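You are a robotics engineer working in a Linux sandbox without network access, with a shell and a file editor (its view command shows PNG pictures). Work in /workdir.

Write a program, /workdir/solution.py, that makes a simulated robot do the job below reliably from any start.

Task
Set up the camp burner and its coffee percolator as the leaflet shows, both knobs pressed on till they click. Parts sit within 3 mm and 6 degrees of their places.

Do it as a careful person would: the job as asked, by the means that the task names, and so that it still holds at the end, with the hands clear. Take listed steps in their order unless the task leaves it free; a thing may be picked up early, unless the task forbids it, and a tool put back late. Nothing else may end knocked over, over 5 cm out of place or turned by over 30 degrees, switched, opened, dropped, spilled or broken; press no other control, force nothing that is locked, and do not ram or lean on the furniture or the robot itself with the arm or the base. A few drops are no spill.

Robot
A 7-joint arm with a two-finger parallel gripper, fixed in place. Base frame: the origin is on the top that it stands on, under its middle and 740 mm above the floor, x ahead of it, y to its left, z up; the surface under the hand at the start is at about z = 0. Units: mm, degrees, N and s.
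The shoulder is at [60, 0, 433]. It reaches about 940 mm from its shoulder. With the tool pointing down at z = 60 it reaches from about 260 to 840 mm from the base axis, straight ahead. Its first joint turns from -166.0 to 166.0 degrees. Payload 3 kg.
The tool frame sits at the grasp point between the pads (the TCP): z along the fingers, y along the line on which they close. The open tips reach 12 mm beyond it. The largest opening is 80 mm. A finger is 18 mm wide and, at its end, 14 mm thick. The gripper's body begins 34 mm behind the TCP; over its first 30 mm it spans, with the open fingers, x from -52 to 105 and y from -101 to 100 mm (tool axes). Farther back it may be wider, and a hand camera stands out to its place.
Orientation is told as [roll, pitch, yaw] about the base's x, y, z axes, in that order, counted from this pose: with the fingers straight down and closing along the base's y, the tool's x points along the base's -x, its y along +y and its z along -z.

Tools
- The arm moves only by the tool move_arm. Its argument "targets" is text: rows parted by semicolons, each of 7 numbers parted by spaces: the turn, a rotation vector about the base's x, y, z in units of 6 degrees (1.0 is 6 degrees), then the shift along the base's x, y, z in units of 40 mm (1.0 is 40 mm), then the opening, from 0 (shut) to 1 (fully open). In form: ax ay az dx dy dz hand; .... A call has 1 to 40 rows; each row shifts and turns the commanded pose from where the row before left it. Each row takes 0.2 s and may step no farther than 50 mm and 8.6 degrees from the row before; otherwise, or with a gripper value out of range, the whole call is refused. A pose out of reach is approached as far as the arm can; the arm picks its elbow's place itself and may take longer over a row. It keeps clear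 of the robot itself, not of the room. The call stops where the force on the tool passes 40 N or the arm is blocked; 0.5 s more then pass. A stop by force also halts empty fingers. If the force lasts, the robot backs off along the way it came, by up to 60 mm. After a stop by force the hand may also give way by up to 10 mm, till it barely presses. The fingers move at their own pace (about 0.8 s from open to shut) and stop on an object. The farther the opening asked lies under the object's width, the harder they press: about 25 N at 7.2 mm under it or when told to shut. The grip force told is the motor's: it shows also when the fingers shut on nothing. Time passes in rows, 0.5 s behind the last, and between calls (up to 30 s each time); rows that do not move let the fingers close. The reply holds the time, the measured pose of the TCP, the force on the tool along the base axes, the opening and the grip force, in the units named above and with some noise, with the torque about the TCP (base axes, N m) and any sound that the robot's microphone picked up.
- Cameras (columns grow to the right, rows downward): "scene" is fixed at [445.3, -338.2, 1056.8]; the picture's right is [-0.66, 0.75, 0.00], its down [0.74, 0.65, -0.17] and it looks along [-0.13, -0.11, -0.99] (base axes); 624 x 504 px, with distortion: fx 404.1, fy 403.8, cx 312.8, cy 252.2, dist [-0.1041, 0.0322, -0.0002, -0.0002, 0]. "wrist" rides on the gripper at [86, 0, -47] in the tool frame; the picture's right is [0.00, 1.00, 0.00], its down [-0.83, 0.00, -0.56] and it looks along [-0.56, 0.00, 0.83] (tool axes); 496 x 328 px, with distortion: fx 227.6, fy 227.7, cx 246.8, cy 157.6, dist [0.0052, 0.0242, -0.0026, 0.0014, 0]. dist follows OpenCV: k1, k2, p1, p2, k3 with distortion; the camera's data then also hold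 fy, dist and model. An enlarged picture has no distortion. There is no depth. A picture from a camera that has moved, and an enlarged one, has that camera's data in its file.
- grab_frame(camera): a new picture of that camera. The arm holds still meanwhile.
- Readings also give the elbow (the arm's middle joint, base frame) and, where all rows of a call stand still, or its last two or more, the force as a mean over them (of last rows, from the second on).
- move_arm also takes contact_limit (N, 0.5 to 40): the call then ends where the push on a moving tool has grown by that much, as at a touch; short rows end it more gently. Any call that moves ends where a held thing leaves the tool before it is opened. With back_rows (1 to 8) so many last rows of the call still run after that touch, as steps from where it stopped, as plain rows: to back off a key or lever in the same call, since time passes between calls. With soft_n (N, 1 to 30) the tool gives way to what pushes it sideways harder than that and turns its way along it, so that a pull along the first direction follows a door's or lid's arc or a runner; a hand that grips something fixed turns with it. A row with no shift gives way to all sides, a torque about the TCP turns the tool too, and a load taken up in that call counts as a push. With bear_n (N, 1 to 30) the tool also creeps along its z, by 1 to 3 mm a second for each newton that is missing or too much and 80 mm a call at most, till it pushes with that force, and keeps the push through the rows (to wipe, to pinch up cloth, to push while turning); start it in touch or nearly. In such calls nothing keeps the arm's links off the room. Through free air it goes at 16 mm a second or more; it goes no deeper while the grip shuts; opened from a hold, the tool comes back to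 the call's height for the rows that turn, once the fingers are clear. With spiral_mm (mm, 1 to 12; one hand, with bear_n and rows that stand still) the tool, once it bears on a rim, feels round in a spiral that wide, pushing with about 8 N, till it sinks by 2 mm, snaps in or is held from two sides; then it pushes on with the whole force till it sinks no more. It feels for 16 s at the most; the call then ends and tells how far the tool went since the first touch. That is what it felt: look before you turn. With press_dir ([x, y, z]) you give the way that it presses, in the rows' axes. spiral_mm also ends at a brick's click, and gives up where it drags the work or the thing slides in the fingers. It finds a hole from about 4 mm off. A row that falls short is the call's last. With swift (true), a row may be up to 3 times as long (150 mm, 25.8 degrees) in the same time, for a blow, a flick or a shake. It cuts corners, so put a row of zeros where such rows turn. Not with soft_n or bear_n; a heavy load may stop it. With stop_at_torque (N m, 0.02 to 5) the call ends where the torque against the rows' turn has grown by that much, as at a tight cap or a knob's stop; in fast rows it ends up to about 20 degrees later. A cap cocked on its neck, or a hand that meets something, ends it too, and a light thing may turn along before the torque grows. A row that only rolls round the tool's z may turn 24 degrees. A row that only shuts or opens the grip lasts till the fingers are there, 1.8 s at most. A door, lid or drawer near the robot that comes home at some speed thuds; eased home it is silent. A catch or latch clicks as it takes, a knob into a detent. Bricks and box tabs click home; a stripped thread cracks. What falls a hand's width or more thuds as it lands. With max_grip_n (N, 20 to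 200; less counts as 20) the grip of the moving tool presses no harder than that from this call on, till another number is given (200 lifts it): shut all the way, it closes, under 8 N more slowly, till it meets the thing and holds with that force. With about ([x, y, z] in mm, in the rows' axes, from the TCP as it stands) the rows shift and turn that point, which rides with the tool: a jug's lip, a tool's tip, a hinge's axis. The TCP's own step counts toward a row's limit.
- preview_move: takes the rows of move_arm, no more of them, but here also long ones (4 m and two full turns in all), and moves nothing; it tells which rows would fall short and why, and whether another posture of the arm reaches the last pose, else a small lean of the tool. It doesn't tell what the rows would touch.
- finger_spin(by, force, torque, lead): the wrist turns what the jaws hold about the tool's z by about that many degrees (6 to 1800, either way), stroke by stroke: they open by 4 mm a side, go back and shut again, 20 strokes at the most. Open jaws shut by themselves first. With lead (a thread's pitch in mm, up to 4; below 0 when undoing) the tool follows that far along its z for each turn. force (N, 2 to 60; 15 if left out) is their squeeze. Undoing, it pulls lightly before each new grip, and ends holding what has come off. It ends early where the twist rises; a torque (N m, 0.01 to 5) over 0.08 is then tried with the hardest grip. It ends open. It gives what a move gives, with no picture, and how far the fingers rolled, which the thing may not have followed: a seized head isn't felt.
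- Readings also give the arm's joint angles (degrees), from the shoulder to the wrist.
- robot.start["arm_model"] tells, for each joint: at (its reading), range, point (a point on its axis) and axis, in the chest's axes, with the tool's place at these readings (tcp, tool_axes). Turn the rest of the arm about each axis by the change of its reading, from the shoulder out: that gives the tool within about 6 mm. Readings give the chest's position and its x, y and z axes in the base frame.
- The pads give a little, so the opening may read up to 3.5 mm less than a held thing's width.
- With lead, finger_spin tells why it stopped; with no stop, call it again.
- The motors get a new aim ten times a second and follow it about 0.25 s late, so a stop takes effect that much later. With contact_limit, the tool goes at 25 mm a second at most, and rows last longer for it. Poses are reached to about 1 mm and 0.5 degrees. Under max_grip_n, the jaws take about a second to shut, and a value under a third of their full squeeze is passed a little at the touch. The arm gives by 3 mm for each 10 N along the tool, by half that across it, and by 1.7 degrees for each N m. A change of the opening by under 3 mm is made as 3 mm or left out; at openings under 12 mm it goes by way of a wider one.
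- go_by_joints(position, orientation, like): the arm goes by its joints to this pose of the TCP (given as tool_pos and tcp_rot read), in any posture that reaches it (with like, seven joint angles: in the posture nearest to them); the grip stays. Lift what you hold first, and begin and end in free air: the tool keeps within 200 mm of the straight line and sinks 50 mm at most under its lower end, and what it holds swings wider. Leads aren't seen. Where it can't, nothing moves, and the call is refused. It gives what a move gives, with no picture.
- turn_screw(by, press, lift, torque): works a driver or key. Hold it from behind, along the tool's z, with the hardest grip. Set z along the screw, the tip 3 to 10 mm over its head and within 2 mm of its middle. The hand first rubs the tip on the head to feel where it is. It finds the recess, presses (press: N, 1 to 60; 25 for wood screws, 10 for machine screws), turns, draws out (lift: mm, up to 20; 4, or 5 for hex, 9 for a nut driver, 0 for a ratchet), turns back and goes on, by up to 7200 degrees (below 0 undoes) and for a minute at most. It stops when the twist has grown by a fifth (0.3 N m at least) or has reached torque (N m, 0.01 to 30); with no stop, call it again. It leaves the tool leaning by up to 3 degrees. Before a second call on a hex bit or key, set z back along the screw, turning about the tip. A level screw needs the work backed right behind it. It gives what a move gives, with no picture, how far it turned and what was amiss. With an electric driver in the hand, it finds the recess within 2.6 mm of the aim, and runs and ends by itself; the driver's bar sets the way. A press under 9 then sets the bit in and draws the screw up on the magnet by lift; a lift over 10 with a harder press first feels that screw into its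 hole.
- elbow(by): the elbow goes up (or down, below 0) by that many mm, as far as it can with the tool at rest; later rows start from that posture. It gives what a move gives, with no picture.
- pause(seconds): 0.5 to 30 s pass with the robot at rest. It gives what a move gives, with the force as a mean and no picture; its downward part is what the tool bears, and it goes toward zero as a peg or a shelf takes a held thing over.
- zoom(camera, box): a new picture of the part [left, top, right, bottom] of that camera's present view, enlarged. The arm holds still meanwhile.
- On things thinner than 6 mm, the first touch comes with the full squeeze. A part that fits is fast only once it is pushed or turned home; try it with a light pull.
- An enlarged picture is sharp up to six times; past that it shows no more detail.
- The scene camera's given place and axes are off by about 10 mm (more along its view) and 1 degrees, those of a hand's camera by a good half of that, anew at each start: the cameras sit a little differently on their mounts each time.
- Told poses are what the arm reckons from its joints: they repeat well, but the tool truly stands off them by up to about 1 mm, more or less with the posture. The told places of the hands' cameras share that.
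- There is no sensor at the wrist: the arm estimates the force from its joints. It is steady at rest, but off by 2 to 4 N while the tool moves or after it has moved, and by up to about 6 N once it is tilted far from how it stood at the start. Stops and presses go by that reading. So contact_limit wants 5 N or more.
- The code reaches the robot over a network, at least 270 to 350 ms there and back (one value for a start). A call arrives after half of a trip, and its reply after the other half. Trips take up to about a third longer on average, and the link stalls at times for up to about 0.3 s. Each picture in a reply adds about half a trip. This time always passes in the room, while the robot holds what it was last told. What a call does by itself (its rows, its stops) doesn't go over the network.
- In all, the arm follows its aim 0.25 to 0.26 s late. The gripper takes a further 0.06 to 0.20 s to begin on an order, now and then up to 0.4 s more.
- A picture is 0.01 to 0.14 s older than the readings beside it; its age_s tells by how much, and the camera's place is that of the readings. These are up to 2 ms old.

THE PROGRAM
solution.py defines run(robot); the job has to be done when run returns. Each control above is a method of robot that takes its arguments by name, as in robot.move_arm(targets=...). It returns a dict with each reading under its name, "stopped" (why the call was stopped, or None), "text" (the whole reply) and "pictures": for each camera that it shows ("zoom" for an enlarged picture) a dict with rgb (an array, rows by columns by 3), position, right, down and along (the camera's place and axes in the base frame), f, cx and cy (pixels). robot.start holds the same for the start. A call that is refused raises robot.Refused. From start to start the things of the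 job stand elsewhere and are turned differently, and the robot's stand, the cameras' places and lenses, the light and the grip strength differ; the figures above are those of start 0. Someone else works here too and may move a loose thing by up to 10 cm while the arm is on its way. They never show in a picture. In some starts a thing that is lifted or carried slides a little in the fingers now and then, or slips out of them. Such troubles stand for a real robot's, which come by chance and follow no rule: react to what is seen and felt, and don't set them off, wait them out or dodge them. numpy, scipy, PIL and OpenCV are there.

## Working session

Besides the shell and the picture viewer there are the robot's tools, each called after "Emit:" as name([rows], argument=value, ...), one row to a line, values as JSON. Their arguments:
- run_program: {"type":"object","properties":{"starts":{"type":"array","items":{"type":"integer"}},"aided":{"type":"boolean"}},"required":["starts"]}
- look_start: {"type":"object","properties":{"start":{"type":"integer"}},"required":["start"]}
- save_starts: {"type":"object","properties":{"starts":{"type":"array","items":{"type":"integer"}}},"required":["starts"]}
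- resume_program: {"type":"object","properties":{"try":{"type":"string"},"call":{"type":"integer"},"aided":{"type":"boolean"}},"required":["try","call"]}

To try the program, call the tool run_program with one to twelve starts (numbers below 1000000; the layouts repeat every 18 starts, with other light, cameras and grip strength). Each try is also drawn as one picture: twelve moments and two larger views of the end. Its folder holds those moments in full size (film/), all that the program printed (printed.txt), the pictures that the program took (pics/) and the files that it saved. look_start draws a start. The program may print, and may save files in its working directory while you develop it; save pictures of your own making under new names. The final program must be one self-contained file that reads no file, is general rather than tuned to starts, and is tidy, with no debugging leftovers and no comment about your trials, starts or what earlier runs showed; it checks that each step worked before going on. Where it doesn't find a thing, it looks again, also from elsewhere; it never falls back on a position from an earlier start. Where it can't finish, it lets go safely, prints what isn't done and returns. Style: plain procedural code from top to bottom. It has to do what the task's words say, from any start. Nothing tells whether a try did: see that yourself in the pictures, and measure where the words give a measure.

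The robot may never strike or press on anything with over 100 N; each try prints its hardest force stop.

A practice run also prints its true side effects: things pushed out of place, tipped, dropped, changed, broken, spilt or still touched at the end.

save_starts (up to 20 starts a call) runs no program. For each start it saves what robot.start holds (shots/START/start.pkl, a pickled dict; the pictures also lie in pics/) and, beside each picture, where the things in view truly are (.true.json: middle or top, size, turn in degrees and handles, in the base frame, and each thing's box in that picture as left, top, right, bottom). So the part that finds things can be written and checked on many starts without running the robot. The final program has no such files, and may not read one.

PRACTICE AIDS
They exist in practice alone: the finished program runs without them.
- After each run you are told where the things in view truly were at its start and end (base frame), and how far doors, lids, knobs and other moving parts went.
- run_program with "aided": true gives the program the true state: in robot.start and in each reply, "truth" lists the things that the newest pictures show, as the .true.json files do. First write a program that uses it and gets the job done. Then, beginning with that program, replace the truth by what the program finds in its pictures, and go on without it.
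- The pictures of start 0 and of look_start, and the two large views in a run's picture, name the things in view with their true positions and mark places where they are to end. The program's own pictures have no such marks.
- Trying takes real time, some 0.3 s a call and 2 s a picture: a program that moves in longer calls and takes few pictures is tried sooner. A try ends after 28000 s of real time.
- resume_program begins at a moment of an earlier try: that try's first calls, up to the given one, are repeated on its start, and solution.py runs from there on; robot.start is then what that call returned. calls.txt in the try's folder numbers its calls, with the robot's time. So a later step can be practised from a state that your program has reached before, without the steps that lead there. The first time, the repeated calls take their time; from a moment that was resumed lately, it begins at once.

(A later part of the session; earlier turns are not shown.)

```bash
cd /workdir && cat src/f_job.py | head -520
```

```text
# ---------------------------------------------------------------- taking a part

# Where a part is held: its width there, then the heights of the pads' middle, of the lowest place for the
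# fingertips and of the top of what they press on.
HOLDS = {'gas knob': (28, 10, 1.5, 14), 'burner head': (48, 24, 14, 26), 'burner cap': (50, 11.5, 1.5, 13.7),
         'support': (4, 42, 20, 54), 'pot': (3.5, 111, 90, 120), 'pump stem': (7, 111, 90, 120),
         'basket': (14, 34, 10, 36), 'spreader plate': (17, 12, 3.7, 12), 'lid': (26, 20, 11, 22),
         'lid knob': (35, 9, 1.5, 15), 'knobbed lid': (35, 19, 11.5, 25)}
# Where a part that has fallen over is held: its width there, how far that is off its axis, and between which heights.
SIDE_HOLDS = {'gas knob': (28, 0, 0, 14), 'burner head': (48, 0, 16, 26), 'burner cap': (50, 0, 6, 13.7),
              'support': (16, 0, 11, 30), 'pot': (3.5, 41.7, 100, 120), 'pump stem': (7, 0, 72, 95),
              'basket': (70, 0, 0, 38), 'spreader plate': (70, 0, 0, 2.5), 'lid': (3.4, 37.3, 0, 6),
              'lid knob': (35, 0, 0, 15), 'knobbed lid': (3.4, 37.3, 0, 6)}
# Where a part goes, in the leaflet's order: what takes it, its pose on that, and how high over that pose it
# is clear of everything and begins to be guided.
SEATS = {'gas knob': ('burner', VALVE @ shift(z=26), 10, 10),
         'burner head': ('burner', shift(z=35), 13, 13),
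         'burner cap': ('burner head', shift(z=20), 6, 6),
         **{f'support {index + 1}': ('burner', slot @ shift(z=34), 14, 14) for index, slot in enumerate(SLOTS)},
         'pot': ('burner', shift(z=78), 10, 0),
         'pump stem': ('pot', shift(z=4), 116, 6),
         'basket': ('pump stem', shift(z=65), 55, 55),
         'spreader plate': ('basket', shift(z=38), 17, 17),
         'lid': ('pot', shift(z=114), 10, 10),
         'lid knob': ('lid', shift(z=10), 12, 12)}
STEPS = list(SEATS)
SEATS['knobbed lid'] = SEATS['lid']
KNOBS = {'gas knob': 16, 'lid knob': 26}
# Ways to hold a part: the hand's pitch, then how far the pads stay back from its axis or, if it has fallen, the yaw.
STYLES = [(0, 0), (10, 0), (20, 0), (30, 0), (38, 0), (46, 0), (-10, 0), (-20, 0), (38, 6), (47, 7)]
SIDE_STYLES = [(pitch, yaw) for pitch in (-23, -12, 0, 15, 30, 40, 48) for yaw in (0, 180)]
NOTHING = np.zeros((0, 3))
# How far a thing that stands on its seat may be off: mm along, then degrees about the base's axes.
ON_THE_LEVEL = [2, 2, 0.3, 0.1, 0.1, 2]


def fallen(name):
    """Whether a part has fallen over; one in the hand counts as it lay."""
    return tilt(S.things[name]) > 26


def for_the_rack(name):
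    """Whether a part is a fallen support, which is dropped into the rack first, to be taken from above again."""
    return name in HOLDERS and fallen(name)


def seating(name):
    return ('rack', HOLDERS['support 1'] @ shift(z=7), 8, 8) if for_the_rack(name) else SEATS[name]


def seat_of(name):
    base, pose, _, _ = seating(name)
    return S.things[base] @ pose


def spins(name):
    """The turns of a part that make no difference to where it goes."""
    if for_the_rack(name):
        return np.array([turn(z=yaw) @ turn(x=lean) for yaw in (0, 180) for lean in (-4.5, 4.5)])
    return np.array([turn(z=yaw) for yaw in range(0, 360, 360 if kind(name) in KEYED else 15)])


def width_of(name):
    """How wide a part is where it is held; a support on its edge is held by its faces as ever."""
    by_the_sides = fallen(name) and not (name in HOLDERS and abs(S.things[name][2, 0]) > 0.5)
    return (SIDE_HOLDS if by_the_sides else HOLDS)[kind(name)][0]


def gap_for(name):
    """How far the jaws are opened round a part."""
    spare = 6 if for_the_rack(name) else 8 if name == 'basket' or S.tight else 13
    return min(width_of(name) + spare, 80)


def way_off(name, tools):
    """The direction in which the hand at each pose draws off a part."""
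    return -tools[..., :3, 2] if fallen(name) else np.broadcast_to(S.things[name][:3, 2], tools.shape[:-2] + (3,))


def top_holds(name, pitch, back):
    """Tool poses that hold a standing part in one of the styles, and points along what the pads are to press on."""
    _, middle, lowest, top = HOLDS[kind(name)]
    height = max(middle, lowest + 8.8 * np.cos(np.radians(pitch)) + 9 * abs(np.sin(np.radians(pitch))))
    hand = shift(x=back) @ DOWN @ turn(y=pitch) @ shift(z=-3.2)
    if name == 'pot':
        holds = [turn(z=angle + side) @ shift(y=41.7, z=height) @ turn(x=2) @ turn(z=yaw) @ hand
                 for angle in range(-45, 46, 15) for side in (0, 180) for yaw in (0, 180)]
    else:
        holds = [shift(z=height) @ turn(z=yaw) @ hand
                 for yaw in range(0, 360, 180 if kind(name) in KEYED else 5 if S.tight else 15)]
    return S.things[name] @ holds, apply(S.things[name], lattice([0], [0], np.arange(top - 0.25, 0, -0.5)))


def side_holds(name, pitch, yaw):
    """The like for a fallen part: the jaws close level and square to its axis, the hand turned either way."""
    pose, (_, offset, low, high) = S.things[name], SIDE_HOLDS[kind(name)]
    axis = apply(pose, lattice([0], [0], np.arange(low + 0.25, high, 0.5)))
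    frame = shift(*axis.mean(0)) @ turn(z=np.degrees(np.arctan2(pose[1, 2], pose[0, 2])))
    spots = [(0, 0), (5, 0)] if name in HOLDERS else [(0, side) for side in {offset, -offset}]
    tools = [frame @ shift(x=ahead) @ turn(z=yaw + more) @ shift(y=side) @ DOWN @ turn(y=pitch) @ shift(z=-3.2)
             for more in range(0, 360, 15 if tilt(pose) > 168 else 360) for ahead, side in spots]
    return np.array(tools), axis + [0, 0, 1.2]


def wood_near(view, name):
    """Points of the boards' top round a part."""
    (x, y, _), steps = middle_of(name, S.things[name]), np.arange(-90, 91, 2)
    points = lattice(steps + x, steps + y, [BOARD])
    wooden = sample(view, painted(view, 'board') & ~covered(view), points).reshape(len(steps), -1)
    return points[cv2.morphologyEx(wooden.astype(np.uint8), cv2.MORPH_OPEN, np.ones((3, 3))).ravel() > 0]


def raised_clear(name, tools, axis, skin, wood):
    """Tool poses raised until the fingers clear a part and the ground, and how many mm of the axis the pads span."""
    up, width = np.array([0, 0, 1]) if fallen(name) else S.things[name][:3, 2], gap_for(name)
    raises = np.full(len(tools), 99.0)
    for height in np.arange(0, 14, 0.5) if fallen(name) else np.arange(10.0):
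        left = np.flatnonzero(raises > height)
        raised = shifted(tools[left], height * up)
        lowest = tip_height(raised, width)
        clear = (lowest > 1) & (hand_room(raised, width, skin) > 1)
        low = clear & (lowest < BOARD + 1)
        clear[low] = hand_room(raised[low], width, wood) > 1
        raises[left[clear]] = height
    tools = shifted(tools, np.outer(raises, up))
    x, _, z = np.array([apply(np.linalg.inv(tool), axis) for tool in tools]).T
    return tools, 0.5 * ((np.abs(x) < 9) & (z > -5.5) & (z < 12)).sum(0)


def work_costs(tools, way_up, width, near, far, wood=None):
    """The cost of coming along a straight way to each tool pose; near are points that may come closer than the far ones."""
    way_up, costs = np.broadcast_to(way_up, (len(tools), 3)), np.full(len(tools), np.inf)
    joints, miss = solve(tools)
    upper, upper_miss = solve(shifted(tools, way_up), joints)
    floor = floor_room(tools, wood)
    able = np.flatnonzero((miss < 0.5) & (upper_miss < 0.5) & (floor > 6))
    if len(able):
        way = [shifted(tools[able], way_up[able] * share)
               for share in np.linspace(0, 1, int(np.linalg.norm(way_up[0]) / 25) + 2)]
        far = far[cKDTree(tools[able, :3, 3]).query(far)[0] < 330]
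        close = hand_room(way[0], width, near)
        room = np.min([hand_room(poses, width, far) for poses in way]
                      + [floor[able], arm_room(joints[able]), (4 * close + 4) * (close > (0 if S.held else 0.5))], 0)
        costs[able] = np.where(room > (2.5 if S.tight or S.held else 6),
                               strain(joints[able]) + strain(upper[able]) + 25 / np.maximum(room, 1), np.inf)
    return costs


def landings(name, grip, place):
    """Poses in which to let go of a fallen part over a place, and costs for how it leans and drops from them."""
    poses = on_the_ground(name, np.array([DOWN @ turn(y=pitch) @ grip for pitch in range(-70, 86, 5)]))
    poses = shifted(poses, [place[2, 3] * np.eye(3)[2] - middle_of(name, pose) * [1, 1, 0] for pose in poses])
    tools = poses @ np.linalg.inv(grip)
    drops = np.maximum(7 - floor_room(tools), place[2, 3] + 1 - tip_height(tools, gap_for(name))).clip(0)
    costs = tilt(poses) / 25 + drops / 15 + 6 * sum(tilt(poses) > limit for limit in RESTS[kind(name)].values())
    best = [index for index in np.argsort(costs) if drops[index] < 60][:6]
    goals = [shift(*place[:2, 3], drops[index]) @ turn(z=yaw) @ poses[index] for index in best for yaw in range(0, 360, 20)]
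    return np.array(goals), np.repeat(costs[best], 18)


def relayings(name, places):
    """Poses in which a fallen part could lie at the places as it does now, and costs for taking it with a leaning hand then."""
    pose = S.things[name]
    away = shift(*-middle_of(name, pose)[:2], -skin_of(name, pose)[:, 2].min())
    changes = np.array([place @ turn(z=yaw) @ away for place in places for yaw in range(0, 360, 30)])
    tools = changes @ side_holds(name, 48, 0)[0][0]
    tools[:, 2, 3] = np.maximum(tools[:, 2, 3], BOARD + 17)
    return changes @ pose, 15 + work_costs(tools, 35 * way_off(name, tools), gap_for(name), NOTHING, obstacles([name]))


def best_placing(name, grip, places, ignored=()):
    """The cost and the pose of the best way to set a part, which sits so in the hand, on one of the places."""
    base, _, clear, _ = seating(name)
    on_the_seat = places[0][2, 3] > BOARD + 3
    if fallen(name) and not on_the_seat:
        ways = [relayings(name, places)] + [landings(name, grip, place) for place in places if name not in HOLDERS]
        goals, costs = map(np.concatenate, zip(*ways))
    else:
        goals, costs = np.vstack([place @ spins(name) for place in places]), 0
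    near = {*S.built, base} if on_the_seat else S.built
    tools, around = goals @ np.linalg.inv(grip), (gap_for(name), points_on(near), obstacles([name, *near, *ignored]))
    costs = costs + work_costs(tools, (0, 0, clear + 30 if on_the_seat else 35), *around)
    if fallen(name):
        able = np.flatnonzero(np.isfinite(costs))
        costs[able] += 0.1 * work_costs(tools[able], 40 * way_off(name, tools[able]), *around) if len(able) else 0
    return costs.min(), goals[costs.argmin()]


def plan_holds(name, places, wood, ignored=()):
    """The holds that let the arm both take a part and set it down on one of the places, the best first."""
    pose, options = S.things[name], []
    fine_skin = apply(pose, surface(SHAPES[kind(name)], 2.5))
    for style in SIDE_STYLES if fallen(name) else STYLES:
        tools, axis = (side_holds if fallen(name) else top_holds)(name, *style)
        tools, spans = raised_clear(name, tools, axis, fine_skin, wood)
        costs = work_costs(tools, 35 * way_off(name, tools), gap_for(name), skin_of(name, pose),
                           obstacles([name, *ignored]), wood if fallen(name) else None)
        costs += np.where(spans > (2 if fallen(name) else 4), 0.3 * np.maximum(10 - spans, 0), np.inf)
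        if not fallen(name):
            costs += (style[0] / (22 if style[0] > 0 else 12)) ** 2 + style[1] / 5
        costs += 0.1 * np.linalg.norm(solve(tools)[0] - S.joints, axis=1)
        placing = None
        for index in np.flatnonzero(np.isfinite(costs)):
            hold = np.linalg.inv(pose) @ tools[index]
            if placing is None or kind(name) in KEYED:
                placing = best_placing(name, np.linalg.inv(hold), places, ignored)
            options.append(SimpleNamespace(cost=costs[index] + placing[0], key=(*style, int(index)), hold=hold,
                                           goal=placing[1]))
    return sorted((option for option in options if np.isfinite(option.cost)), key=lambda option: option.cost)


def holding():
    """Whether the jaws are as far apart as the held part is wide."""
    width = width_of(S.held)
    return max(1.5, width - 4) < S.width < width + 3


def in_reach(goal):
    return arm_clear(goal) and 'fall short' not in S.robot.preview_move(targets=as_rows([goal]))['text']


def approach(goals, limit=7.0):
    """Moves gently through poses, each time allowing for what the arm stands off its aim; False at a touch."""
    return all(arm_clear(goal) and feel(moved(goal, difference(S.tool, S.aim)), limit, 4) for goal in goals)


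def let_go(name, pose):
    """Opens the jaws, draws the hand off a part and notes where that is now."""
    S.held = None
    set_opening(gap_for(name))
    if fallen(name):
        glide(S.aim @ shift(z=-40), 4)
    rise(45)
    S.things[name] = pose


def short_of(name, hold, gap):
    """The tool pose so many mm before a hold."""
    tool = S.things[name] @ hold
    return shift(*gap * way_off(name, tool)) @ tool


def grasp(name, hold):
    """Goes down to a part, shuts the jaws on it and lifts it; False if it isn't in the hand then."""
    pose = S.things[name]
    if name == 'support 1' and distance(S.things['rack'] @ HOLDERS[name], pose) < 5:
        S.things['rack'] = shift(*difference(S.things['rack'] @ HOLDERS[name], pose)[:2]) @ S.things['rack']
    glide(short_of(name, hold, 30))
    if not approach([short_of(name, hold, 16), shift(z=-3 if for_the_rack(name) else 0) @ pose @ hold], 6):
        rise(0.7)
    slack = difference(np.eye(4), np.linalg.inv(S.tool) @ pose @ hold)
    note('down', slack.round(1))  #dev
    if np.abs(slack).max() >= 3:
        let_go(name, pose)
        return False
    set_opening(0)
    S.held, S.grip = name, moved(np.eye(4), slack * [1, 0, 1, 0, 1, 0]) @ np.linalg.inv(hold)
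    note('shut', S.width)  #dev
    if holding() and rise(35) and holding():
        note('lifted', S.width)  #dev
        return True
    note('GRASP FAILED', S.width)  #dev
    let_go(name, pose)
    lose(name, middle_of(name, pose))
    return False


def take(name, places, wood):
    """Picks a part up so that it can be set down on one of the places; False if that failed."""
    refused = set()
    for _ in range(8):
        options = [option for option in plan_holds(name, places, wood) if option.key not in refused]
        if not options:
            return False
        best, pose = options[0], S.things[name]
        note('hold', name, 'cost %.1f' % best.cost, best.key, 'of', len(options), 'lean %.0f' % tilt(best.goal) * int(fallen(name)))  #dev
        S.opening = gap_for(name)
        if not travel(short_of(name, best.hold, 35)) or not in_reach(pose @ best.hold):
            refused.add(best.key)
        elif not look_again(name):
            rise(60)
            return False
        elif np.abs(difference(pose, S.things[name])).max() < 4:
            return grasp(name, best.hold)
    return False


# ---------------------------------------------------------------- putting a part aside

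def free_spots(view, name, busy):
    """Level places near a part where it would keep out of the way of the hand at the busy poses."""
    pose, radius, steps = S.things[name], RADII[kind(name)], np.arange(-300, 301, 15)
    places = lattice(steps + pose[0, 3], steps + pose[1, 3], [0])
    places = places[S.tabletop.find_simplex(places[:, :2]) >= 0]
    under = places[:, None] + np.vstack([circle(radius + 8, 4, 8), circle(radius / 2, 4, 8)])
    seen = sample(view, ~covered(view), under)
    wood = (sample(view, painted(view, 'board'), under) & seen).sum(1) / np.maximum(seen.sum(1), 1)
    places[:, 2] = BOARD * wood.round()
    level = (seen.mean(1) > 0.4) & (np.abs(wood - 0.5) > 0.47) & inside(view, project(view, under)[0]).all(1)
    others, spots = cKDTree(obstacles([name])), []
    for place in places[level]:
        spot = shift(*place) @ turn(z=heading(pose))
        skin = skin_of(name, spot)[::3]
        gap, reach = others.query(skin)[0].min(), np.linalg.norm(place - S.base)
        if gap > 14 and others.query(place + [0, 0, 15])[0] > radius and hand_room(busy, 60, skin).min(initial=99) > 20:
            away = min(np.linalg.norm(place - S.middle), 230)
            spots.append((abs(reach - 500) / 150 + 60 / min(gap, 60) - away / 40, spot))
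    chosen = []
    for _, spot in sorted(spots, key=lambda entry: entry[0]):
        if len(chosen) < (12 if fallen(name) else 6) and all(distance(spot, other) > 40 for other in chosen):
            chosen.append(spot)
    return chosen


def put_down(places):
    """Sets the held part down by touch on the best of the places; False if it is still in the hand.

    A part that lay on its side is let go as nearly upright as may be, and one that has slipped out is noted as lost.
    """
    name, was_fallen = S.held, fallen(S.held)
    cost, goal = best_placing(name, S.grip, places)
    tool = goal @ np.linalg.inv(S.grip)
    note('put down', name, goal[:3, 3].round(), cost, 'lean %.0f low %.0f' % (tilt(goal), skin_of(name, goal)[:, 2].min()))  #dev
    if holding() and np.isfinite(cost) and travel(shift(z=35) @ tool) and holding():
        depth = min(11, floor_room(tool[None])[0] - 3) if was_fallen else 11
        approach([shift(z=18) @ tool, shift(z=-depth) @ tool])
        let_go(name, S.tool @ S.grip)
        if was_fallen:
            lose(name, np.append(middle_of(name, goal)[:2], BOARD + CENTRES[kind(name)][2]))
    elif not holding():
        note('LOST', name)  #dev
        S.held, below = None, middle_of(name, S.tool @ S.grip)[:2]
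        over_its_seat = np.linalg.norm(below - seat_of(name)[:2, 3]) < 30 if SEATS[name][0] in S.built else False
        lose(name, middle_of(name, seat_of(name)) if over_its_seat else np.append(below, BOARD + CENTRES[kind(name)][2]))
    return not S.held


def set_aside(name, busy, waiting):
    """Moves a part to a free spot for the sake of the waiting ones; False if that couldn't be done."""
    places = fetch(name, busy, waiting)
    return places is not None and put_down(places) and inspect(name) is not None


def make_room(name, places, wood, busy, waiting):
    """Moves what keeps the hand from taking a part to the places, or else the part itself; False if nothing helps."""
    loose = [other for other in STEPS
             if other in S.things and other not in (name, *waiting, *S.built, *HOLDERS)]
    for ignored in [[other] for other in loose] + [loose] if loose and len(waiting) < 3 else []:
        for option in plan_holds(name, places, wood, ignored)[:1]:
            hand = np.array([S.things[name], option.goal]) @ option.hold
            blocker = min(ignored, key=lambda other: hand_room(hand, 60, skin_of(other, S.things[other])).min())
            note('blocker', blocker)  #dev
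            if set_aside(blocker, [*busy, *hand], [*waiting, name]) or not {name, *loose} <= set(S.things):
                return True
            if S.held:
                return False
    return not waiting and (name not in HOLDERS or fallen(name)) and set_aside(name, [], [name])


def push_free(name, wood):
    """Pushes a part that can't be held where it lies toward open ground; False if there is no way to."""
    skin, middle, far = skin_of(name, S.things[name]), middle_of(name, S.things[name]), obstacles([name])
    ground = skin[:, 2].min()
    in_the_way, options = cKDTree(np.vstack([far, wood - [0, 0, 4]] if ground < 5 else [far])), []
    for angle in range(0, 360, 15):
        way = turn(z=angle)[:3, 0]
        gaps = [min(in_the_way.query(skin[::2] + length * way)[0].min(), 35) for length in (0, 10, 20, 30, 40)]
        swath = skin[np.abs(np.cross(way, skin - middle)[:, 2]) < 20]
        tips = shift(*middle[:2], ground + 3) @ shift(*way * (((swath - middle) @ way).min() - 15))
        if min(gaps[1:]) < min(gaps[0] - 1, 8) or S.tabletop.find_simplex((middle + 40 * way)[:2]) < 0:
            continue
        for yaw, pitch in ((0, 0), (0, -15), (180, 0), (180, 15), (180, 30)):
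            start = tips @ turn(z=angle + yaw) @ DOWN @ turn(y=pitch) @ shift(z=-12 - 9 * abs(np.tan(np.radians(pitch))))
            tools = np.array([shift(*length * way) @ start for length in (0, 23, 46)])
            tools[:, 2, 3] += (BOARD - min(ground, BOARD)) * (hand_room(tools, 0, wood).min() < 2)
            if hand_room(tools[:1], 0, skin)[0] > 1.5:
                cost = work_costs(tools, (0, 0, 50), 0, NOTHING, far).max() - gaps[-1] / 4
                cost += abs(np.linalg.norm(middle + 40 * way - S.base) - 500) / 15
                options += [(cost, tools, way)] * int(np.isfinite(cost))
    S.opening = 0.0
    for _, tools, way in sorted(options, key=lambda entry: entry[0])[:3]:
        note('PUSH', name, way.round(1), len(options))  #dev
        if travel(shift(z=50) @ tools[0]):
            if approach([shift(z=20) @ tools[0], tools[0]], 6):
                feel(tools[-1])
                glide(shift(*-8 * way) @ S.aim, 3)
            rise(60)
            lose(name, middle + 40 * way)
            return True
    return False


def fetch(name, busy=(), waiting=()):
    """Picks a part up for its seat or, if others wait for that, for a free spot; returns those places or None."""
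    for _ in range(8):
        view = inspect(name)
        if view is None:
            break
        places = free_spots(view, name, np.reshape(busy, (-1, 4, 4))) if waiting else [seat_of(name)]
        if not places:
            break
        wood = wood_near(view, name)
        if plan_holds(name, places, wood):
            if take(name, places, wood):
                return places
        elif not make_room(name, places, wood, busy, waiting):
            if S.held or waiting or S.tight and not (name in S.things and push_free(name, wood)):
                break
            S.tight = True
    return None


# ---------------------------------------------------------------- seating a part

def measure_held():
    """Updates how the part sits in the hand, which is as before unless a picture shows that it has slid.

    A support held by its faces shows only its edge, so a slide of it has to be felt instead.
    """
    name = S.held
    view = close_up(skin_of(name, S.tool @ S.grip), 12)
    axes = view.tool[:3, :3][:, [0, 2, 1]]
    found, quality, _ = fit([view], name, view.tool @ S.grip, [0.5, 0.5, 0.5, 0.5, 0.5, 0.7], 1.5, axes)
    starts = [view.tool @ turn(y=angle) @ S.grip for angle in (0, -3, 3, -6, 6, -10, 10, -15, 15)]
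    slid, slid_quality, _ = match([view], name, starts, 8, [2, 3, 0.7, 1, 1, 4], axes)
    note('in hand', name, 'q %.2f %.2f' % (quality, slid_quality), *(difference(S.grip, np.linalg.inv(view.tool) @ pose).round(1) for pose in (found, slid)), error(name, view.tool @ S.grip))  #dev
    if slid_quality > max(0.55, quality + 0.12) and (name not in HOLDERS or fallen(name)):
        found, quality = slid, slid_quality
    if quality > 0.35:
        S.grip = np.linalg.inv(view.tool) @ found


def carry_along(name, pose):
    """Gives a thing of the assembly a new pose, and moves those that came after it too."""
    change = pose @ np.linalg.inv(S.things[name])
    for other in S.built[S.built.index(name):]:
        S.things[other] = change @ S.things[other]


def measure_base(name):
    """Corrects the assembly's pose by the thing that takes a part, or by one below; False if none shows."""
    while name in SEATS:
        name = SEATS[name][0]
        view = close_up(skin_of(name, S.things[name]), 8)
        for reach, least in ((3, 0.45), (10, 0.55)):
            pose, quality, _ = match([view], name, [S.things[name]], reach, [1.5, 1.5, 0.5, 0.2, 0.2, 1])
            note('target', name, 'q %.2f' % quality, difference(S.things[name], pose).round(1))  #dev
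            if quality > least:
                carry_along(name, pose)
                return True
    return False


def seat(name):
    """Brings the held part home on its seat and lets go; False if it didn't go home.

    The arm gives outward at each touch and drags the pot along, so that is set down a little inward.
    """
    base, _, clear, guided = seating(name)
    inward = shift(*unit(S.base - S.middle) * (1.2 if name == 'pot' else 0))
    in_a_slot = name in HOLDERS and base == 'burner'
    nudges = circle(1.2, 0, 9)[::2]
    if name in HOLDERS:
        nudges = lattice([2.5, -2.5, 5, -5], [0], [0]) if in_a_slot else lattice([0], [1.5, -1.5, 3, -3], [0])
    for nudge in [np.zeros(3), np.zeros(3), *nudges]:
        cost, goal = best_placing(name, S.grip, [seat_of(name)])
        spin = np.linalg.inv(seat_of(name)) @ goal

        def over(height):
            return inward @ seat_of(name) @ shift(*nudge) @ spin @ shift(z=height) @ np.linalg.inv(S.grip)

        if np.isinf(cost) or not travel(over(clear + 30)) or not holding():
            return False
        measure_held()
        if base != 'rack' and not measure_base(name):
            found = find_burner(S.middle)
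            if found is None:
                return False
            carry_along('burner', found[1])
            continue
        glide(over(clear + 22))
        S.clicked = False
        if approach([over(guided + 12), over(guided + 3)]):
            note('entry', difference(over(guided + 3), S.tool).round(1))  #dev
            approach([over(-2.5)])
        left = difference(over(0), S.tool)
        note('sunk', left.round(1), S.force, S.width, S.clicked)  #dev
        if not holding():
            return False
        if left[2] < (max(2, guided - 6.5) if guided else clear / 2):
            let_go(name, inward @ seat_of(name) @ spin)
            if base == 'rack':
                S.things[name] = shift(z=-7) @ upright(S.things[name])
            else:
                S.built.append(name)
            return True
        if in_a_slot and 1.5 < left[2] - guided < 15:
            S.grip = S.grip @ shift(z=guided - left[2])
        glide(over(clear + 30), 5)
    return False


def press(name):
    """Presses a knob with the shut fingertips, ever harder, until it clicks; False if it didn't."""
    top = S.things[name] @ shift(z=KNOBS[name])
    pitches = np.repeat([0, 10, 20], 24)
    tools = np.array([top @ turn(z=15 * index) @ DOWN @ turn(y=pitch) @ shift(z=-12) for index, pitch in enumerate(pitches)])
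    costs = work_costs(shift(z=1) @ tools, np.array([0, 0, 30.0]), 0, NOTHING, obstacles(S.built))
    tool = tools[np.argmin(costs + pitches / 4 + np.linalg.norm(difference(S.tool, tools), axis=1) / 60)]
    S.opening = 0.0
    if travel(shift(z=25) @ tool) and approach([shift(z=9) @ tool]):
        for force in (12, 20, 29, 38):
            if not S.clicked:
                approach([shift(z=-20) @ tool], force)
                note('pressed', force, difference(tool, S.tool).round(1), S.force, S.clicked)  #dev
                glide(shift(z=4) @ tool, 3)
    rise(40)
    return S.clicked
```

```bash
cd /workdir && sed -n 520,660p src/f_job.py
```

```text
    return S.clicked


def side_views(names, slope):
    """Enlarged views of things of the assembly, slanting down from three sides."""
    points = points_on(names)
    for angle in (90, 210, 330):
        if look_at(points.mean(0), 270, (S.things['burner'] @ turn(z=angle))[:3, :3] @ (1, 0, -slope)):
            yield close_up(points, 10)


def measure_pot():
    """Measures the burner and the pot on it from the sides; False if they don't show."""
    names, steps = ('burner', 'pot'), []
    for view in side_views(names, 1):
        fits = [match([view], name, [S.things[name]], reach, ON_THE_LEVEL) for name, reach in zip(names, (3, 12))]
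        note('side', 'q %.2f %.2f' % (fits[0][1], fits[1][1]), difference(fits[1][0], fits[0][0] @ shift(z=78)).round(1))  #dev
        if min(quality for _, quality, _ in fits) > 0.62:
            steps.append([difference(S.things[name], pose) for name, (pose, _, _) in zip(names, fits)])
    if steps:
        for name, pose in [(name, moved(S.things[name], step)) for name, step in zip(names, np.mean(steps, 0))]:
            carry_along(name, pose)
    return bool(steps)


def shows_in_place(name):
    """Whether a part shows where it is thought to be, from here or else from the sides."""
    pose = S.things[name]
    for view in chain([close_up(skin_of(name, pose), 12)], side_views([name], 2.5)):
        found, quality, _ = match([view], name, [pose], 1 if name in HOLDERS else 3, [1, 1, 0.5, 0.5, 0.5, 1])
        note('check', name, 'q %.2f 0' % quality, difference(pose, found).round(1), error(name, found))  #dev
        if quality > 0.45:
            return True
    return False


def sits_right(name):
    """Whether a part that was let go is on its seat, which may have moved with the pot; if not, it is noted as lost."""
    if shows_in_place(name) or 'pot' in S.built and measure_pot() and shows_in_place(name):
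        return True
    S.built.remove(name)
    lose(name, middle_of(name, S.things[name]))
    return False


def install(name):
    """Takes one part from where it lies to its seat; False if that failed."""
    S.tight = False
    for _ in range(5):
        if fetch(name) is None:
            return False
        origin = S.things[name]
        if fallen(name):
            origin = shift(*middle_of(name, origin)[:2], min(skin_of(name, origin)[:, 2].min(), BOARD))
        if not seat(name):
            if not put_down([origin]):
                return False
        elif name in S.built and sits_right(name):
            if name not in KNOBS or S.clicked:
                return True
            if not press(name):
                S.built.remove(name)
            elif sits_right(name):
                return True
    return False


def shift_pot(change):
    """Takes the pot by the top of its handle and lifts it over a little, watching how far it goes."""
    pot, pitches = S.things['pot'], np.array([-10, -20, -30])
    tools = np.array([pot @ shift(x=64, z=104) @ turn(x=180) @ turn(y=pitch) @ shift(z=-3.2) for pitch in pitches])
    costs = work_costs(tools, np.array([0, 0, 50.0]), 22, points_on(S.built), obstacles(S.built)) - pitches / 8
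    tool, S.opening = tools[costs.argmin()], 22.0
    note('handle', costs.round(1))  #dev
    if not np.isfinite(costs.min()) or not travel(shift(z=50) @ tool):
        return
    if approach([shift(z=20) @ tool, tool]):
        seen, quality, _ = match([close_up(skin_of('pot', pot), 10)], 'pot', [pot], 3, ON_THE_LEVEL)
        note('before %.2f' % quality, difference(pot, seen).round(1))  #dev
        approach([seen @ np.linalg.inv(pot) @ tool])
        goal, aim = change @ seen, change @ S.aim
        set_opening(12)
        set_opening(0)
        for _ in range(3):
            for pose in (shift(z=4) @ S.aim, shift(z=4) @ aim, aim):
                glide(pose, 2)
            seen, now_quality, _ = match([close_up(skin_of('pot', goal), 10)], 'pot', [goal], 3, ON_THE_LEVEL)
            note('drawing %.2f' % now_quality, difference(seen, goal).round(1), S.force)  #dev
            if min(quality, now_quality) < 0.45 or distance(seen, goal) < 0.6:
                break
            aim = shift(*difference(seen, goal)[:2]) @ aim
        carry_along('pot', change @ pot)
        set_opening(22)
    rise(50)


def centre_pot():
    """Brings the pot, which the later steps may have dragged, back to its place; False if it isn't seen there."""
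    for leeway in (2.0, 2.0, 2.2, 2.5):
        if not measure_pot():
            return False
        step = difference(S.things['pot'], seat_of('pot'))
        note('POT OFF', step.round(1), error('pot', S.things['pot']), error('burner', S.things['burner']))  #dev
        if np.hypot(*step[:2]) < leeway and abs(step[5]) < 2 + leeway:
            return True
        shift_pot(seat_of('pot') @ np.linalg.inv(S.things['pot']))
    return False


def finish_off():
    """Sees to it that the pot ends in the middle of the burner, with its lid on; False if it doesn't."""
    S.things['knobbed lid'] = S.things.pop('lid')
    del S.things['lid knob']
    S.built[-2:] = ['knobbed lid']
    for _ in range(3):
        centred = centre_pot()
        if sits_right('knobbed lid'):
            return centred
        if not install('knobbed lid'):
            break
    return False


def run(robot):
    robot = Spy(robot)  #dev
    start_up(robot)
    if not get_bearings():
        print("Not done: the burner and its leaflet weren't found.")
        return
    search()
    S.tabletop = Delaunay([pose[:2, 3] for name, pose in S.things.items() if name not in ('stand', 'robot')]
                          + list(apply(S.things['leaflet'], [(-200, 0, 0), (200, 0, 0)])[:, :2]))
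    if not all(install(name) for name in STEPS):
        print('Not done:', ', '.join(name for name in STEPS if name not in S.built))
    elif not finish_off():
        print("Not done: the pot isn't seen in the middle of the burner with its lid on.")
    if S.held:
        feel(shift(z=-S.aim[2, 3]) @ S.aim)
        let_go(S.held, S.tool @ S.grip)
    rise(60)
    finish()  #dev
```

```bash
cd /workdir && cat src/a_geometry.py src/c_arm.py
```

```text
"""Sets up the camp burner and its percolator.

Every thing is found by matching the edges of its shape in the hand camera's pictures.
Poses are 4 x 4 matrices in mm; a part's frame has its origin in the middle of its foot.
"""
from itertools import chain
from types import SimpleNamespace

import cv2
import numpy as np
from scipy.optimize import least_squares
from scipy.spatial import Delaunay, cKDTree
from scipy.spatial.transform import Rotation

S = SimpleNamespace()


# ---------------------------------------------------------------- geometry

def turn(x=0.0, y=0.0, z=0.0):
    pose = np.eye(4)
    pose[:3, :3] = Rotation.from_rotvec(np.radians([x, y, z])).as_matrix()
    return pose


def shift(x=0.0, y=0.0, z=0.0):
    pose = np.eye(4)
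    pose[:3, 3] = x, y, z
    return pose


def shifted(poses, steps):
    """A stack of poses, each shifted by the step or by its own one."""
    result = poses.copy()
    result[:, :3, 3] += steps
    return result


def apply(pose, points):
    return np.asarray(points) @ pose[:3, :3].T + pose[:3, 3]


def unit(vectors):
    return vectors / np.maximum(np.linalg.norm(vectors, axis=-1, keepdims=True), 1e-9)


def moved(pose, step):
    """The pose shifted by step[:3] and turned about its own origin by step[3:] (degrees)."""
    result = turn(*step[3:]) @ pose
    result[:3, 3] = pose[:3, 3] + step[:3]
    return result


def difference(start, end):
    """The step for which moved(start, step) is end; also for stacks of poses."""
    spin = Rotation.from_matrix(end[..., :3, :3] @ np.swapaxes(start[..., :3, :3], -1, -2))
    return np.concatenate([end[..., :3, 3] - start[..., :3, 3], np.degrees(spin.as_rotvec())], -1)


def distance(start, end):
    return np.linalg.norm(end[..., :3, 3] - start[..., :3, 3], axis=-1)


def tilt(pose):
    return np.degrees(np.arccos(np.clip(pose[..., 2, 2], -1, 1)))


def heading(pose):
    return np.degrees(np.arctan2(pose[1, 0] - pose[0, 1], pose[0, 0] + pose[1, 1]))


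def upright(pose):
    return shift(*pose[:3, 3]) @ turn(z=heading(pose))


def lattice(xs, ys, zs):
    return np.stack(np.meshgrid(xs, ys, zs, indexing='ij'), -1).reshape(-1, 3).astype(float)


def spaced(start, end, spacing):
    """Evenly spread points along a segment, without its ends."""
    count = int(np.linalg.norm(end - start) / spacing + 0.63)
    return start + (np.arange(count)[:, None] + 0.5) / max(count, 1) * (end - start)


def circle(radius, height, spacing):
    angles = np.linspace(0, 2 * np.pi, max(8, int(2 * np.pi * radius / spacing)), endpoint=False)
    return np.stack([radius * np.cos(angles), radius * np.sin(angles), np.full(len(angles), height)], 1)


def loop(corners):
    return list(zip(corners, np.roll(corners, -1, 0)))


DOWN = turn(y=180)


# ---------------------------------------------------------------- the arm's reach and room

# Boxes round the hand in the tool's axes: x from, x to, half width, z from, z to.
HAND = [(-21, 21, 101, -110, -34), (-52, -20, 15, -84, -45), (20, 113, 14, -110, -60), (80, 105, 14, -60, -48),
        (-35, 35, 88, -152, -110), (-46, 46, 46, -260, -110)]
# Boxes round a finger: half its breadth, its thickness from the pad outward, z from, z to.
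FINGER = [(9, 14.5, -5.5, 12), (10, 18.5, -10, -5.5), (10, 20.5, -14, -10), (10.5, 22.5, -18, -14),
          (10.5, 24.5, -34, -18)]
BOARD = 8.0
ROOMY = 30.0


def read_arm(start):
    model, chest = start['arm_model'], np.array(start['chest position'])
    S.rest, S.limits = np.radians(model['at']), np.radians(model['range'])
    S.pivots, S.axes = np.array(model['point']) + chest, unit(np.array(model['axis']))
    S.rest_tool = shift(*(model['tcp'] + chest))
    S.rest_tool[:3, :3] = Rotation.from_matrix(np.array(model['tool_axes']).T).as_matrix()
    S.base = S.pivots[0] * [1, 1, 0]
    S.things, S.table = {'stand': shift(*S.base), 'robot': shift(*S.base)}, None


def forward(joints):
    """Tool poses, joint places and joint axes for rows of joint angles."""
    reached = np.tile(np.eye(4), (len(joints), 1, 1))
    link = reached.copy()
    places, axes = [], []
    for angles, pivot, axis in zip((joints - S.rest).T, S.pivots, S.axes):
        places.append(reached[:, :3, :3] @ pivot + reached[:, :3, 3])
        axes.append(reached[:, :3, :3] @ axis)
        link[:, :3, :3] = Rotation.from_rotvec(np.outer(angles, axis)).as_matrix()
        link[:, :3, 3] = pivot - link[:, :3, :3] @ pivot
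        reached = reached @ link
    return reached @ S.rest_tool, np.stack(places, 1), np.stack(axes, 1)


def solve(tools, joints=None):
    """Joint angles for tool poses, elbow up or near the given ones, and by how many mm they miss."""
    low, high = S.limits[:, 0] + 0.05, S.limits[:, 1] - 0.05
    low[3] = 0.66
    if joints is None:
        joints = np.tile([0, 0.5, 0, 2.1, 0, 0.55, 0], (len(tools), 1))
        joints[:, 0] = np.arctan2(tools[:, 1, 3] - S.base[1], tools[:, 0, 3] - S.base[0])
        middle = S.limits[6].mean()
        spin = joints[:, 0] - np.arctan2(-tools[:, 0, 1], tools[:, 1, 1])
        joints[:, 6] = (spin - middle + np.pi) % (2 * np.pi) - np.pi + middle
    joints = np.clip(np.broadcast_to(joints, (len(tools), 7)), low, high)
    ease = np.array([1, 1, 0.5, 1, 0.6, 1, 1])
    for _ in range(30):
        reached, places, axes = forward(joints)
        error = difference(reached, tools) * np.repeat([1 / 300, np.pi / 180], 3)
        effect = np.concatenate([np.cross(axes, reached[:, None, :3, 3] - places) / 300, axes], 2) * ease[:, None]
        effort = np.linalg.solve(effect.transpose(0, 2, 1) @ effect + 1e-3 * np.eye(6), error[:, :, None])
        step = (effect @ effort)[:, :, 0] * ease
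        joints = np.clip(joints + step / np.maximum(1, np.abs(step).max(1, keepdims=True) / 0.3), low, high)
    return joints, 300 * np.linalg.norm(error, axis=1)


def strain(joints):
    """A cost for postures near the joints' limits or with a swung elbow."""
    spare = np.degrees(np.minimum(joints - S.limits[:, 0], S.limits[:, 1] - joints))
    spare[:, 3] = np.minimum(spare[:, 3], np.degrees(joints[:, 3]) - 36)
    return (np.clip(1 - spare / [15, 15, 15, 12, 15, 12, 25], 0, 1) ** 2).sum(1) * 3 + joints[:, 2] ** 2


def points_on(names):
    return np.vstack([skin_of(name, S.things[name]) for name in names])


def obstacles(without=()):
    """Points on everything that is known to stand in the room."""
    return points_on(name for name in S.things if name not in without)


def hand_room(tools, width, points):
    """The gap between the hand at each pose and the points."""
    boxes = [(x0, x1, -half, half, z0, z1) for x0, x1, half, z0, z1 in HAND]
    boxes += [(-half, half, width / 2, width / 2 + thick, z0, z1) for half, thick, z0, z1 in FINGER]
    room = np.full(len(tools), ROOMY)
    points = points.astype(np.float32)
    for index, tool in enumerate(tools.astype(np.float32)):
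        x, y, z = tool[:3, :3].T @ (points - tool[:3, 3]).T
        near = (x > -52 - ROOMY) & (x < 113 + ROOMY) & (np.abs(y) < 101 + ROOMY) & (z < 12 + ROOMY) & (z > -290)
        if near.any():
            own = np.stack([x[near], np.abs(y[near]), z[near]])
            limits = np.array(boxes, np.float32).reshape(-1, 3, 2, 1)
            outside = np.maximum(np.maximum(limits[:, :, 0] - own, own - limits[:, :, 1]), 0)
            room[index] = min(ROOMY, np.sqrt((outside ** 2).sum(1).min()))
    return room


def hand_corners(tools):
    corners = np.vstack([lattice((x0, x1), (-half, half), (z0, z1)) for x0, x1, half, z0, z1 in HAND])
    return corners @ tools[:, :3, :3].transpose(0, 2, 1) + tools[:, None, :3, 3]


def wall_room(points):
    """The gap between points and the walls that may stand behind and beside the table, once its lie is known."""
    if S.table is None:
        return np.full(points.shape[:-1], np.inf)
    own = apply(np.linalg.inv(S.table), points)
    return np.minimum(650 - np.abs(own[..., 0]), 410 - own[..., 1])


def floor_room(tools, wood=None):
    """The gap between the hand's body and the boards, which lie anywhere unless points of their wood are given."""
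    corners = hand_corners(tools)
    over_wood = wood is None or cKDTree(wood[:, :2]).query(corners[..., :2])[0] < 25
    return (corners[..., 2] - BOARD * over_wood).min(1)


def tip_height(tools, width):
    tips = lattice((-9, 9), np.array([-1, 1]) * (width / 2 + 14.5), [12])
    return (tools[:, 2, :3] @ tips.T).min(1) + tools[:, 2, 3]


def arm_room(joints):
    """The gap between the forearm and the boards or the things that stand high."""
    points = obstacles(['robot', S.held])
    points = points[points[:, 2] > 95]
    _, places, axes = forward(joints)
    elbow, wrist, across = places[:, 3], places[:, 5], axes[:, 5]
    back = axes[:, 4] * np.sign((axes[:, 4] * (elbow - wrist)).sum(1, keepdims=True))
    balls = [wrist + length * back for length in range(0, 381, 38)] + [elbow]
    balls += [wrist + length * back + side * across for length in (0, 45, 90, 135) for side in (-72, -36, 36, 72)]
    balls = np.stack(balls, 1)
    return np.minimum(cKDTree(points).query(balls)[0], balls[..., 2] - BOARD).min(1) - 60


def load_room(tools, points):
    """The gap between the held part and the points or the boards."""
    skin = SKINS[kind(S.held)]
    tree, size = cKDTree(skin), np.linalg.norm(skin, axis=1).max() + ROOMY
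    room = []
    for pose in tools @ S.grip:
        near = apply(np.linalg.inv(pose), points[np.linalg.norm(points - pose[:3, 3], axis=1) < size])
        gap = max(tree.query(near, distance_upper_bound=ROOMY)[0].min(initial=ROOMY) - 3, 0)
        room.append(min(gap, apply(pose, skin)[:, 2].min() - BOARD))
    return np.array(room)


def free_room(tools, joints):
    """The least gap round the arm, the hand and what it holds, in free air."""
    points = obstacles([S.held])
    gaps = [hand_room(tools, S.width, points), floor_room(tools), arm_room(joints), tools[:, 2, 3] - 15 - BOARD,
            wall_room(hand_corners(tools)).min(1)]
    return np.min(gaps + ([load_room(tools, points)] if S.held else []), 0)


# ---------------------------------------------------------------- moving

def take_readings(reply):
    S.tool = shift(*reply['tool_pos'])
    S.tool[:3, :3] = Rotation.from_euler('xyz', reply['tcp_rot'], degrees=True).as_matrix() @ DOWN[:3, :3]
    S.joints, S.width = np.radians(reply['joint angles']), reply['gripper_width']
    S.force = np.array(reply['ft_force'])  #dev
    S.clicked = S.clicked or 'snap' in reply['text'] or 'click' in reply['text']
    if reply['stopped'] or np.abs(difference(S.tool, S.aim)).max() > 10:
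        S.aim = S.tool
    return not reply['stopped']


def as_rows(poses):
    steps = difference(np.array([S.aim, *poses[:-1]]), np.array(poses))
    return ';'.join(' '.join(f'{value:.5f}' for value in (*step[3:] / 6, *step[:3] / 40, S.opening / 80))
                    for step in steps)


def follow(poses, **options):
    """Runs one row to each pose; False if the arm was stopped or fell short."""
    for first in range(0, len(poses), 40):
        part = poses[first:first + 40]
        rows = as_rows(part)
        S.aim = part[-1]
        if not take_readings(S.robot.move_arm(targets=rows, **options)) or S.aim is S.tool:
            return False
    return True


def line(start, end, pace):
    step = difference(start, end)
    count = int(max(np.linalg.norm(step[:3]), np.linalg.norm(step[3:]) * 4) / pace) + 1
    return [moved(start, step * (index + 1) / count) for index in range(count)]


def glide(goal, pace=8.0):
    """A short straight move, and a moment for the arm to come to rest."""
    return follow(line(S.aim, goal, pace) + [goal] * 2)


def feel(goal, limit=6.0, pace=3.0):
    """A slow straight move that ends at a touch; False if it touched."""
    return follow(line(S.aim, goal, pace), contact_limit=limit)


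def rise(height):
    return glide(shift(z=height) @ S.aim, 6)


def set_opening(width):
    S.opening = float(np.clip(width, 0, 80))
    return follow([S.aim])


def way_out(tool, joints):
    """The tool pose, at the given one or a little to a side, from which the way up is the most roomy."""
    scores, aside = [], np.vstack([np.zeros(3), circle(25, 0, 18), circle(50, 0, 30)])
    for step in aside:
        way = np.array([shift(*step * share + [0, 0, height]) @ tool
                        for share, height in ((0, 0), (0.3, 0), (0.6, 0), (1, 0), (1, 30), (1, 60), (1, 100), (1, 140))])
        reached, miss = solve(way, joints)
        room = np.minimum(free_room(way, reached), 20)
        scores.append(room.mean() + 3 * room[1:].min() - np.linalg.norm(step) / 20 - miss[3])
    return shift(*aside[np.argmax(scores)]) @ tool


def routes(goal):
    """Joint paths to a tool pose: the direct one, then over ever higher points, at last with steps to the side."""
    ends = np.array([S.tool, goal])
    start, ((end,), (miss,)) = S.joints, solve(goal[None])
    if miss > 0.5:
        return
    yield [start, end]
    for aside in (False, True):
        feet = np.array([way_out(S.tool, start), way_out(goal, end)]) if aside else ends
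        outward = feet[:, :3, 3] * [1, 1, 0] - S.base
        for level in np.arange(ends[:, 2, 3].min() + 25, ends[:, 2, 3].max() + 300, 30):
            for pull in (0, 0.35, 0.8):
                tops = feet.copy()
                tops[:, 2, 3] = np.maximum(tops[:, 2, 3], level)
                tops[:, :3, 3] += pull * (unit(outward) * 470 - outward)
                up, down = (solve(np.array([foot, *line(foot, top, 50)]), joints)[0]
                            for foot, top, joints in zip(feet, tops, (start, end)))
                yield [start, *up, *down[::-1], end]


def plan_route(goal):
    """The lowest route that keeps its distance from everything, as poses one row apart; else None."""
    best, best_lack = None, 12.0
    for corners in routes(goal):
        joints = np.vstack([np.linspace(a, b, int(np.abs(b - a).max() / 0.02) + 2)
                            for a, b in zip(corners, corners[1:])])
        tools = forward(joints)[0]
        steps = difference(tools[:-1], tools[1:])
        gone = np.cumsum([0, *np.maximum(np.linalg.norm(steps[:, :3], axis=1), 3 * np.linalg.norm(steps[:, 3:], axis=1))])
        marks = np.linspace(0, gone[-1], int(gone[-1] / 10) + 2)
        joints = np.stack([np.interp(marks, gone, column) for column in joints.T], 1)
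        tools = forward(joints)[0]
        room = free_room(tools, joints)
        wanted = np.minimum(10 if S.tight else 20, np.minimum(room[0] + 0.15 * marks, room[-1] + 0.15 * marks[::-1]))
        lack = np.max(np.where(wanted - room > np.maximum(0.5 * wanted, 2.5), 99, wanted - room))
        if lack < best_lack - 1:
            best, best_lack = (tools, room), lack
        if lack < 1:
            break
    if best is None:
        return None
    tools, room = best
    offsets = np.linspace(difference(tools[0], S.aim), difference(tools[-1], goal), len(tools))
    tools = [moved(tool, offset) for tool, offset in zip(tools, offsets)]
    poses, index = [], 0
    while index < len(tools) - 1:
        in_the_open = 1 < index < len(tools) - 4 and room[index:index + 4].min() > 18
        index += 2 if in_the_open else 1
        poses.append(tools[index])
    return poses + [goal] * 2


def arm_clear(goal):
    """Whether the arm stays clear at a tool pose in the posture that it has picked, which may not be the planned one."""
    room = arm_room(solve(goal[None], S.joints)[0])[0]
    note('  arm room %.0f' % room) if room < 6 else 0  #dev
    return room > -2


def travel(goal):
    """Takes the hand through free air to a tool pose; False if it didn't get there."""
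    for _ in range(2):
        poses = plan_route(goal)
        note('travel', goal[:3, 3].round(), poses and len(poses))  #dev
        if poses is None or not (follow(poses[:-7]) and arm_clear(goal) and follow(poses[-7:])):
            return False
        miss = difference(S.tool, goal)
        if np.abs(miss).max() < 2:
            return True
        S.aim = S.tool
    return False
```

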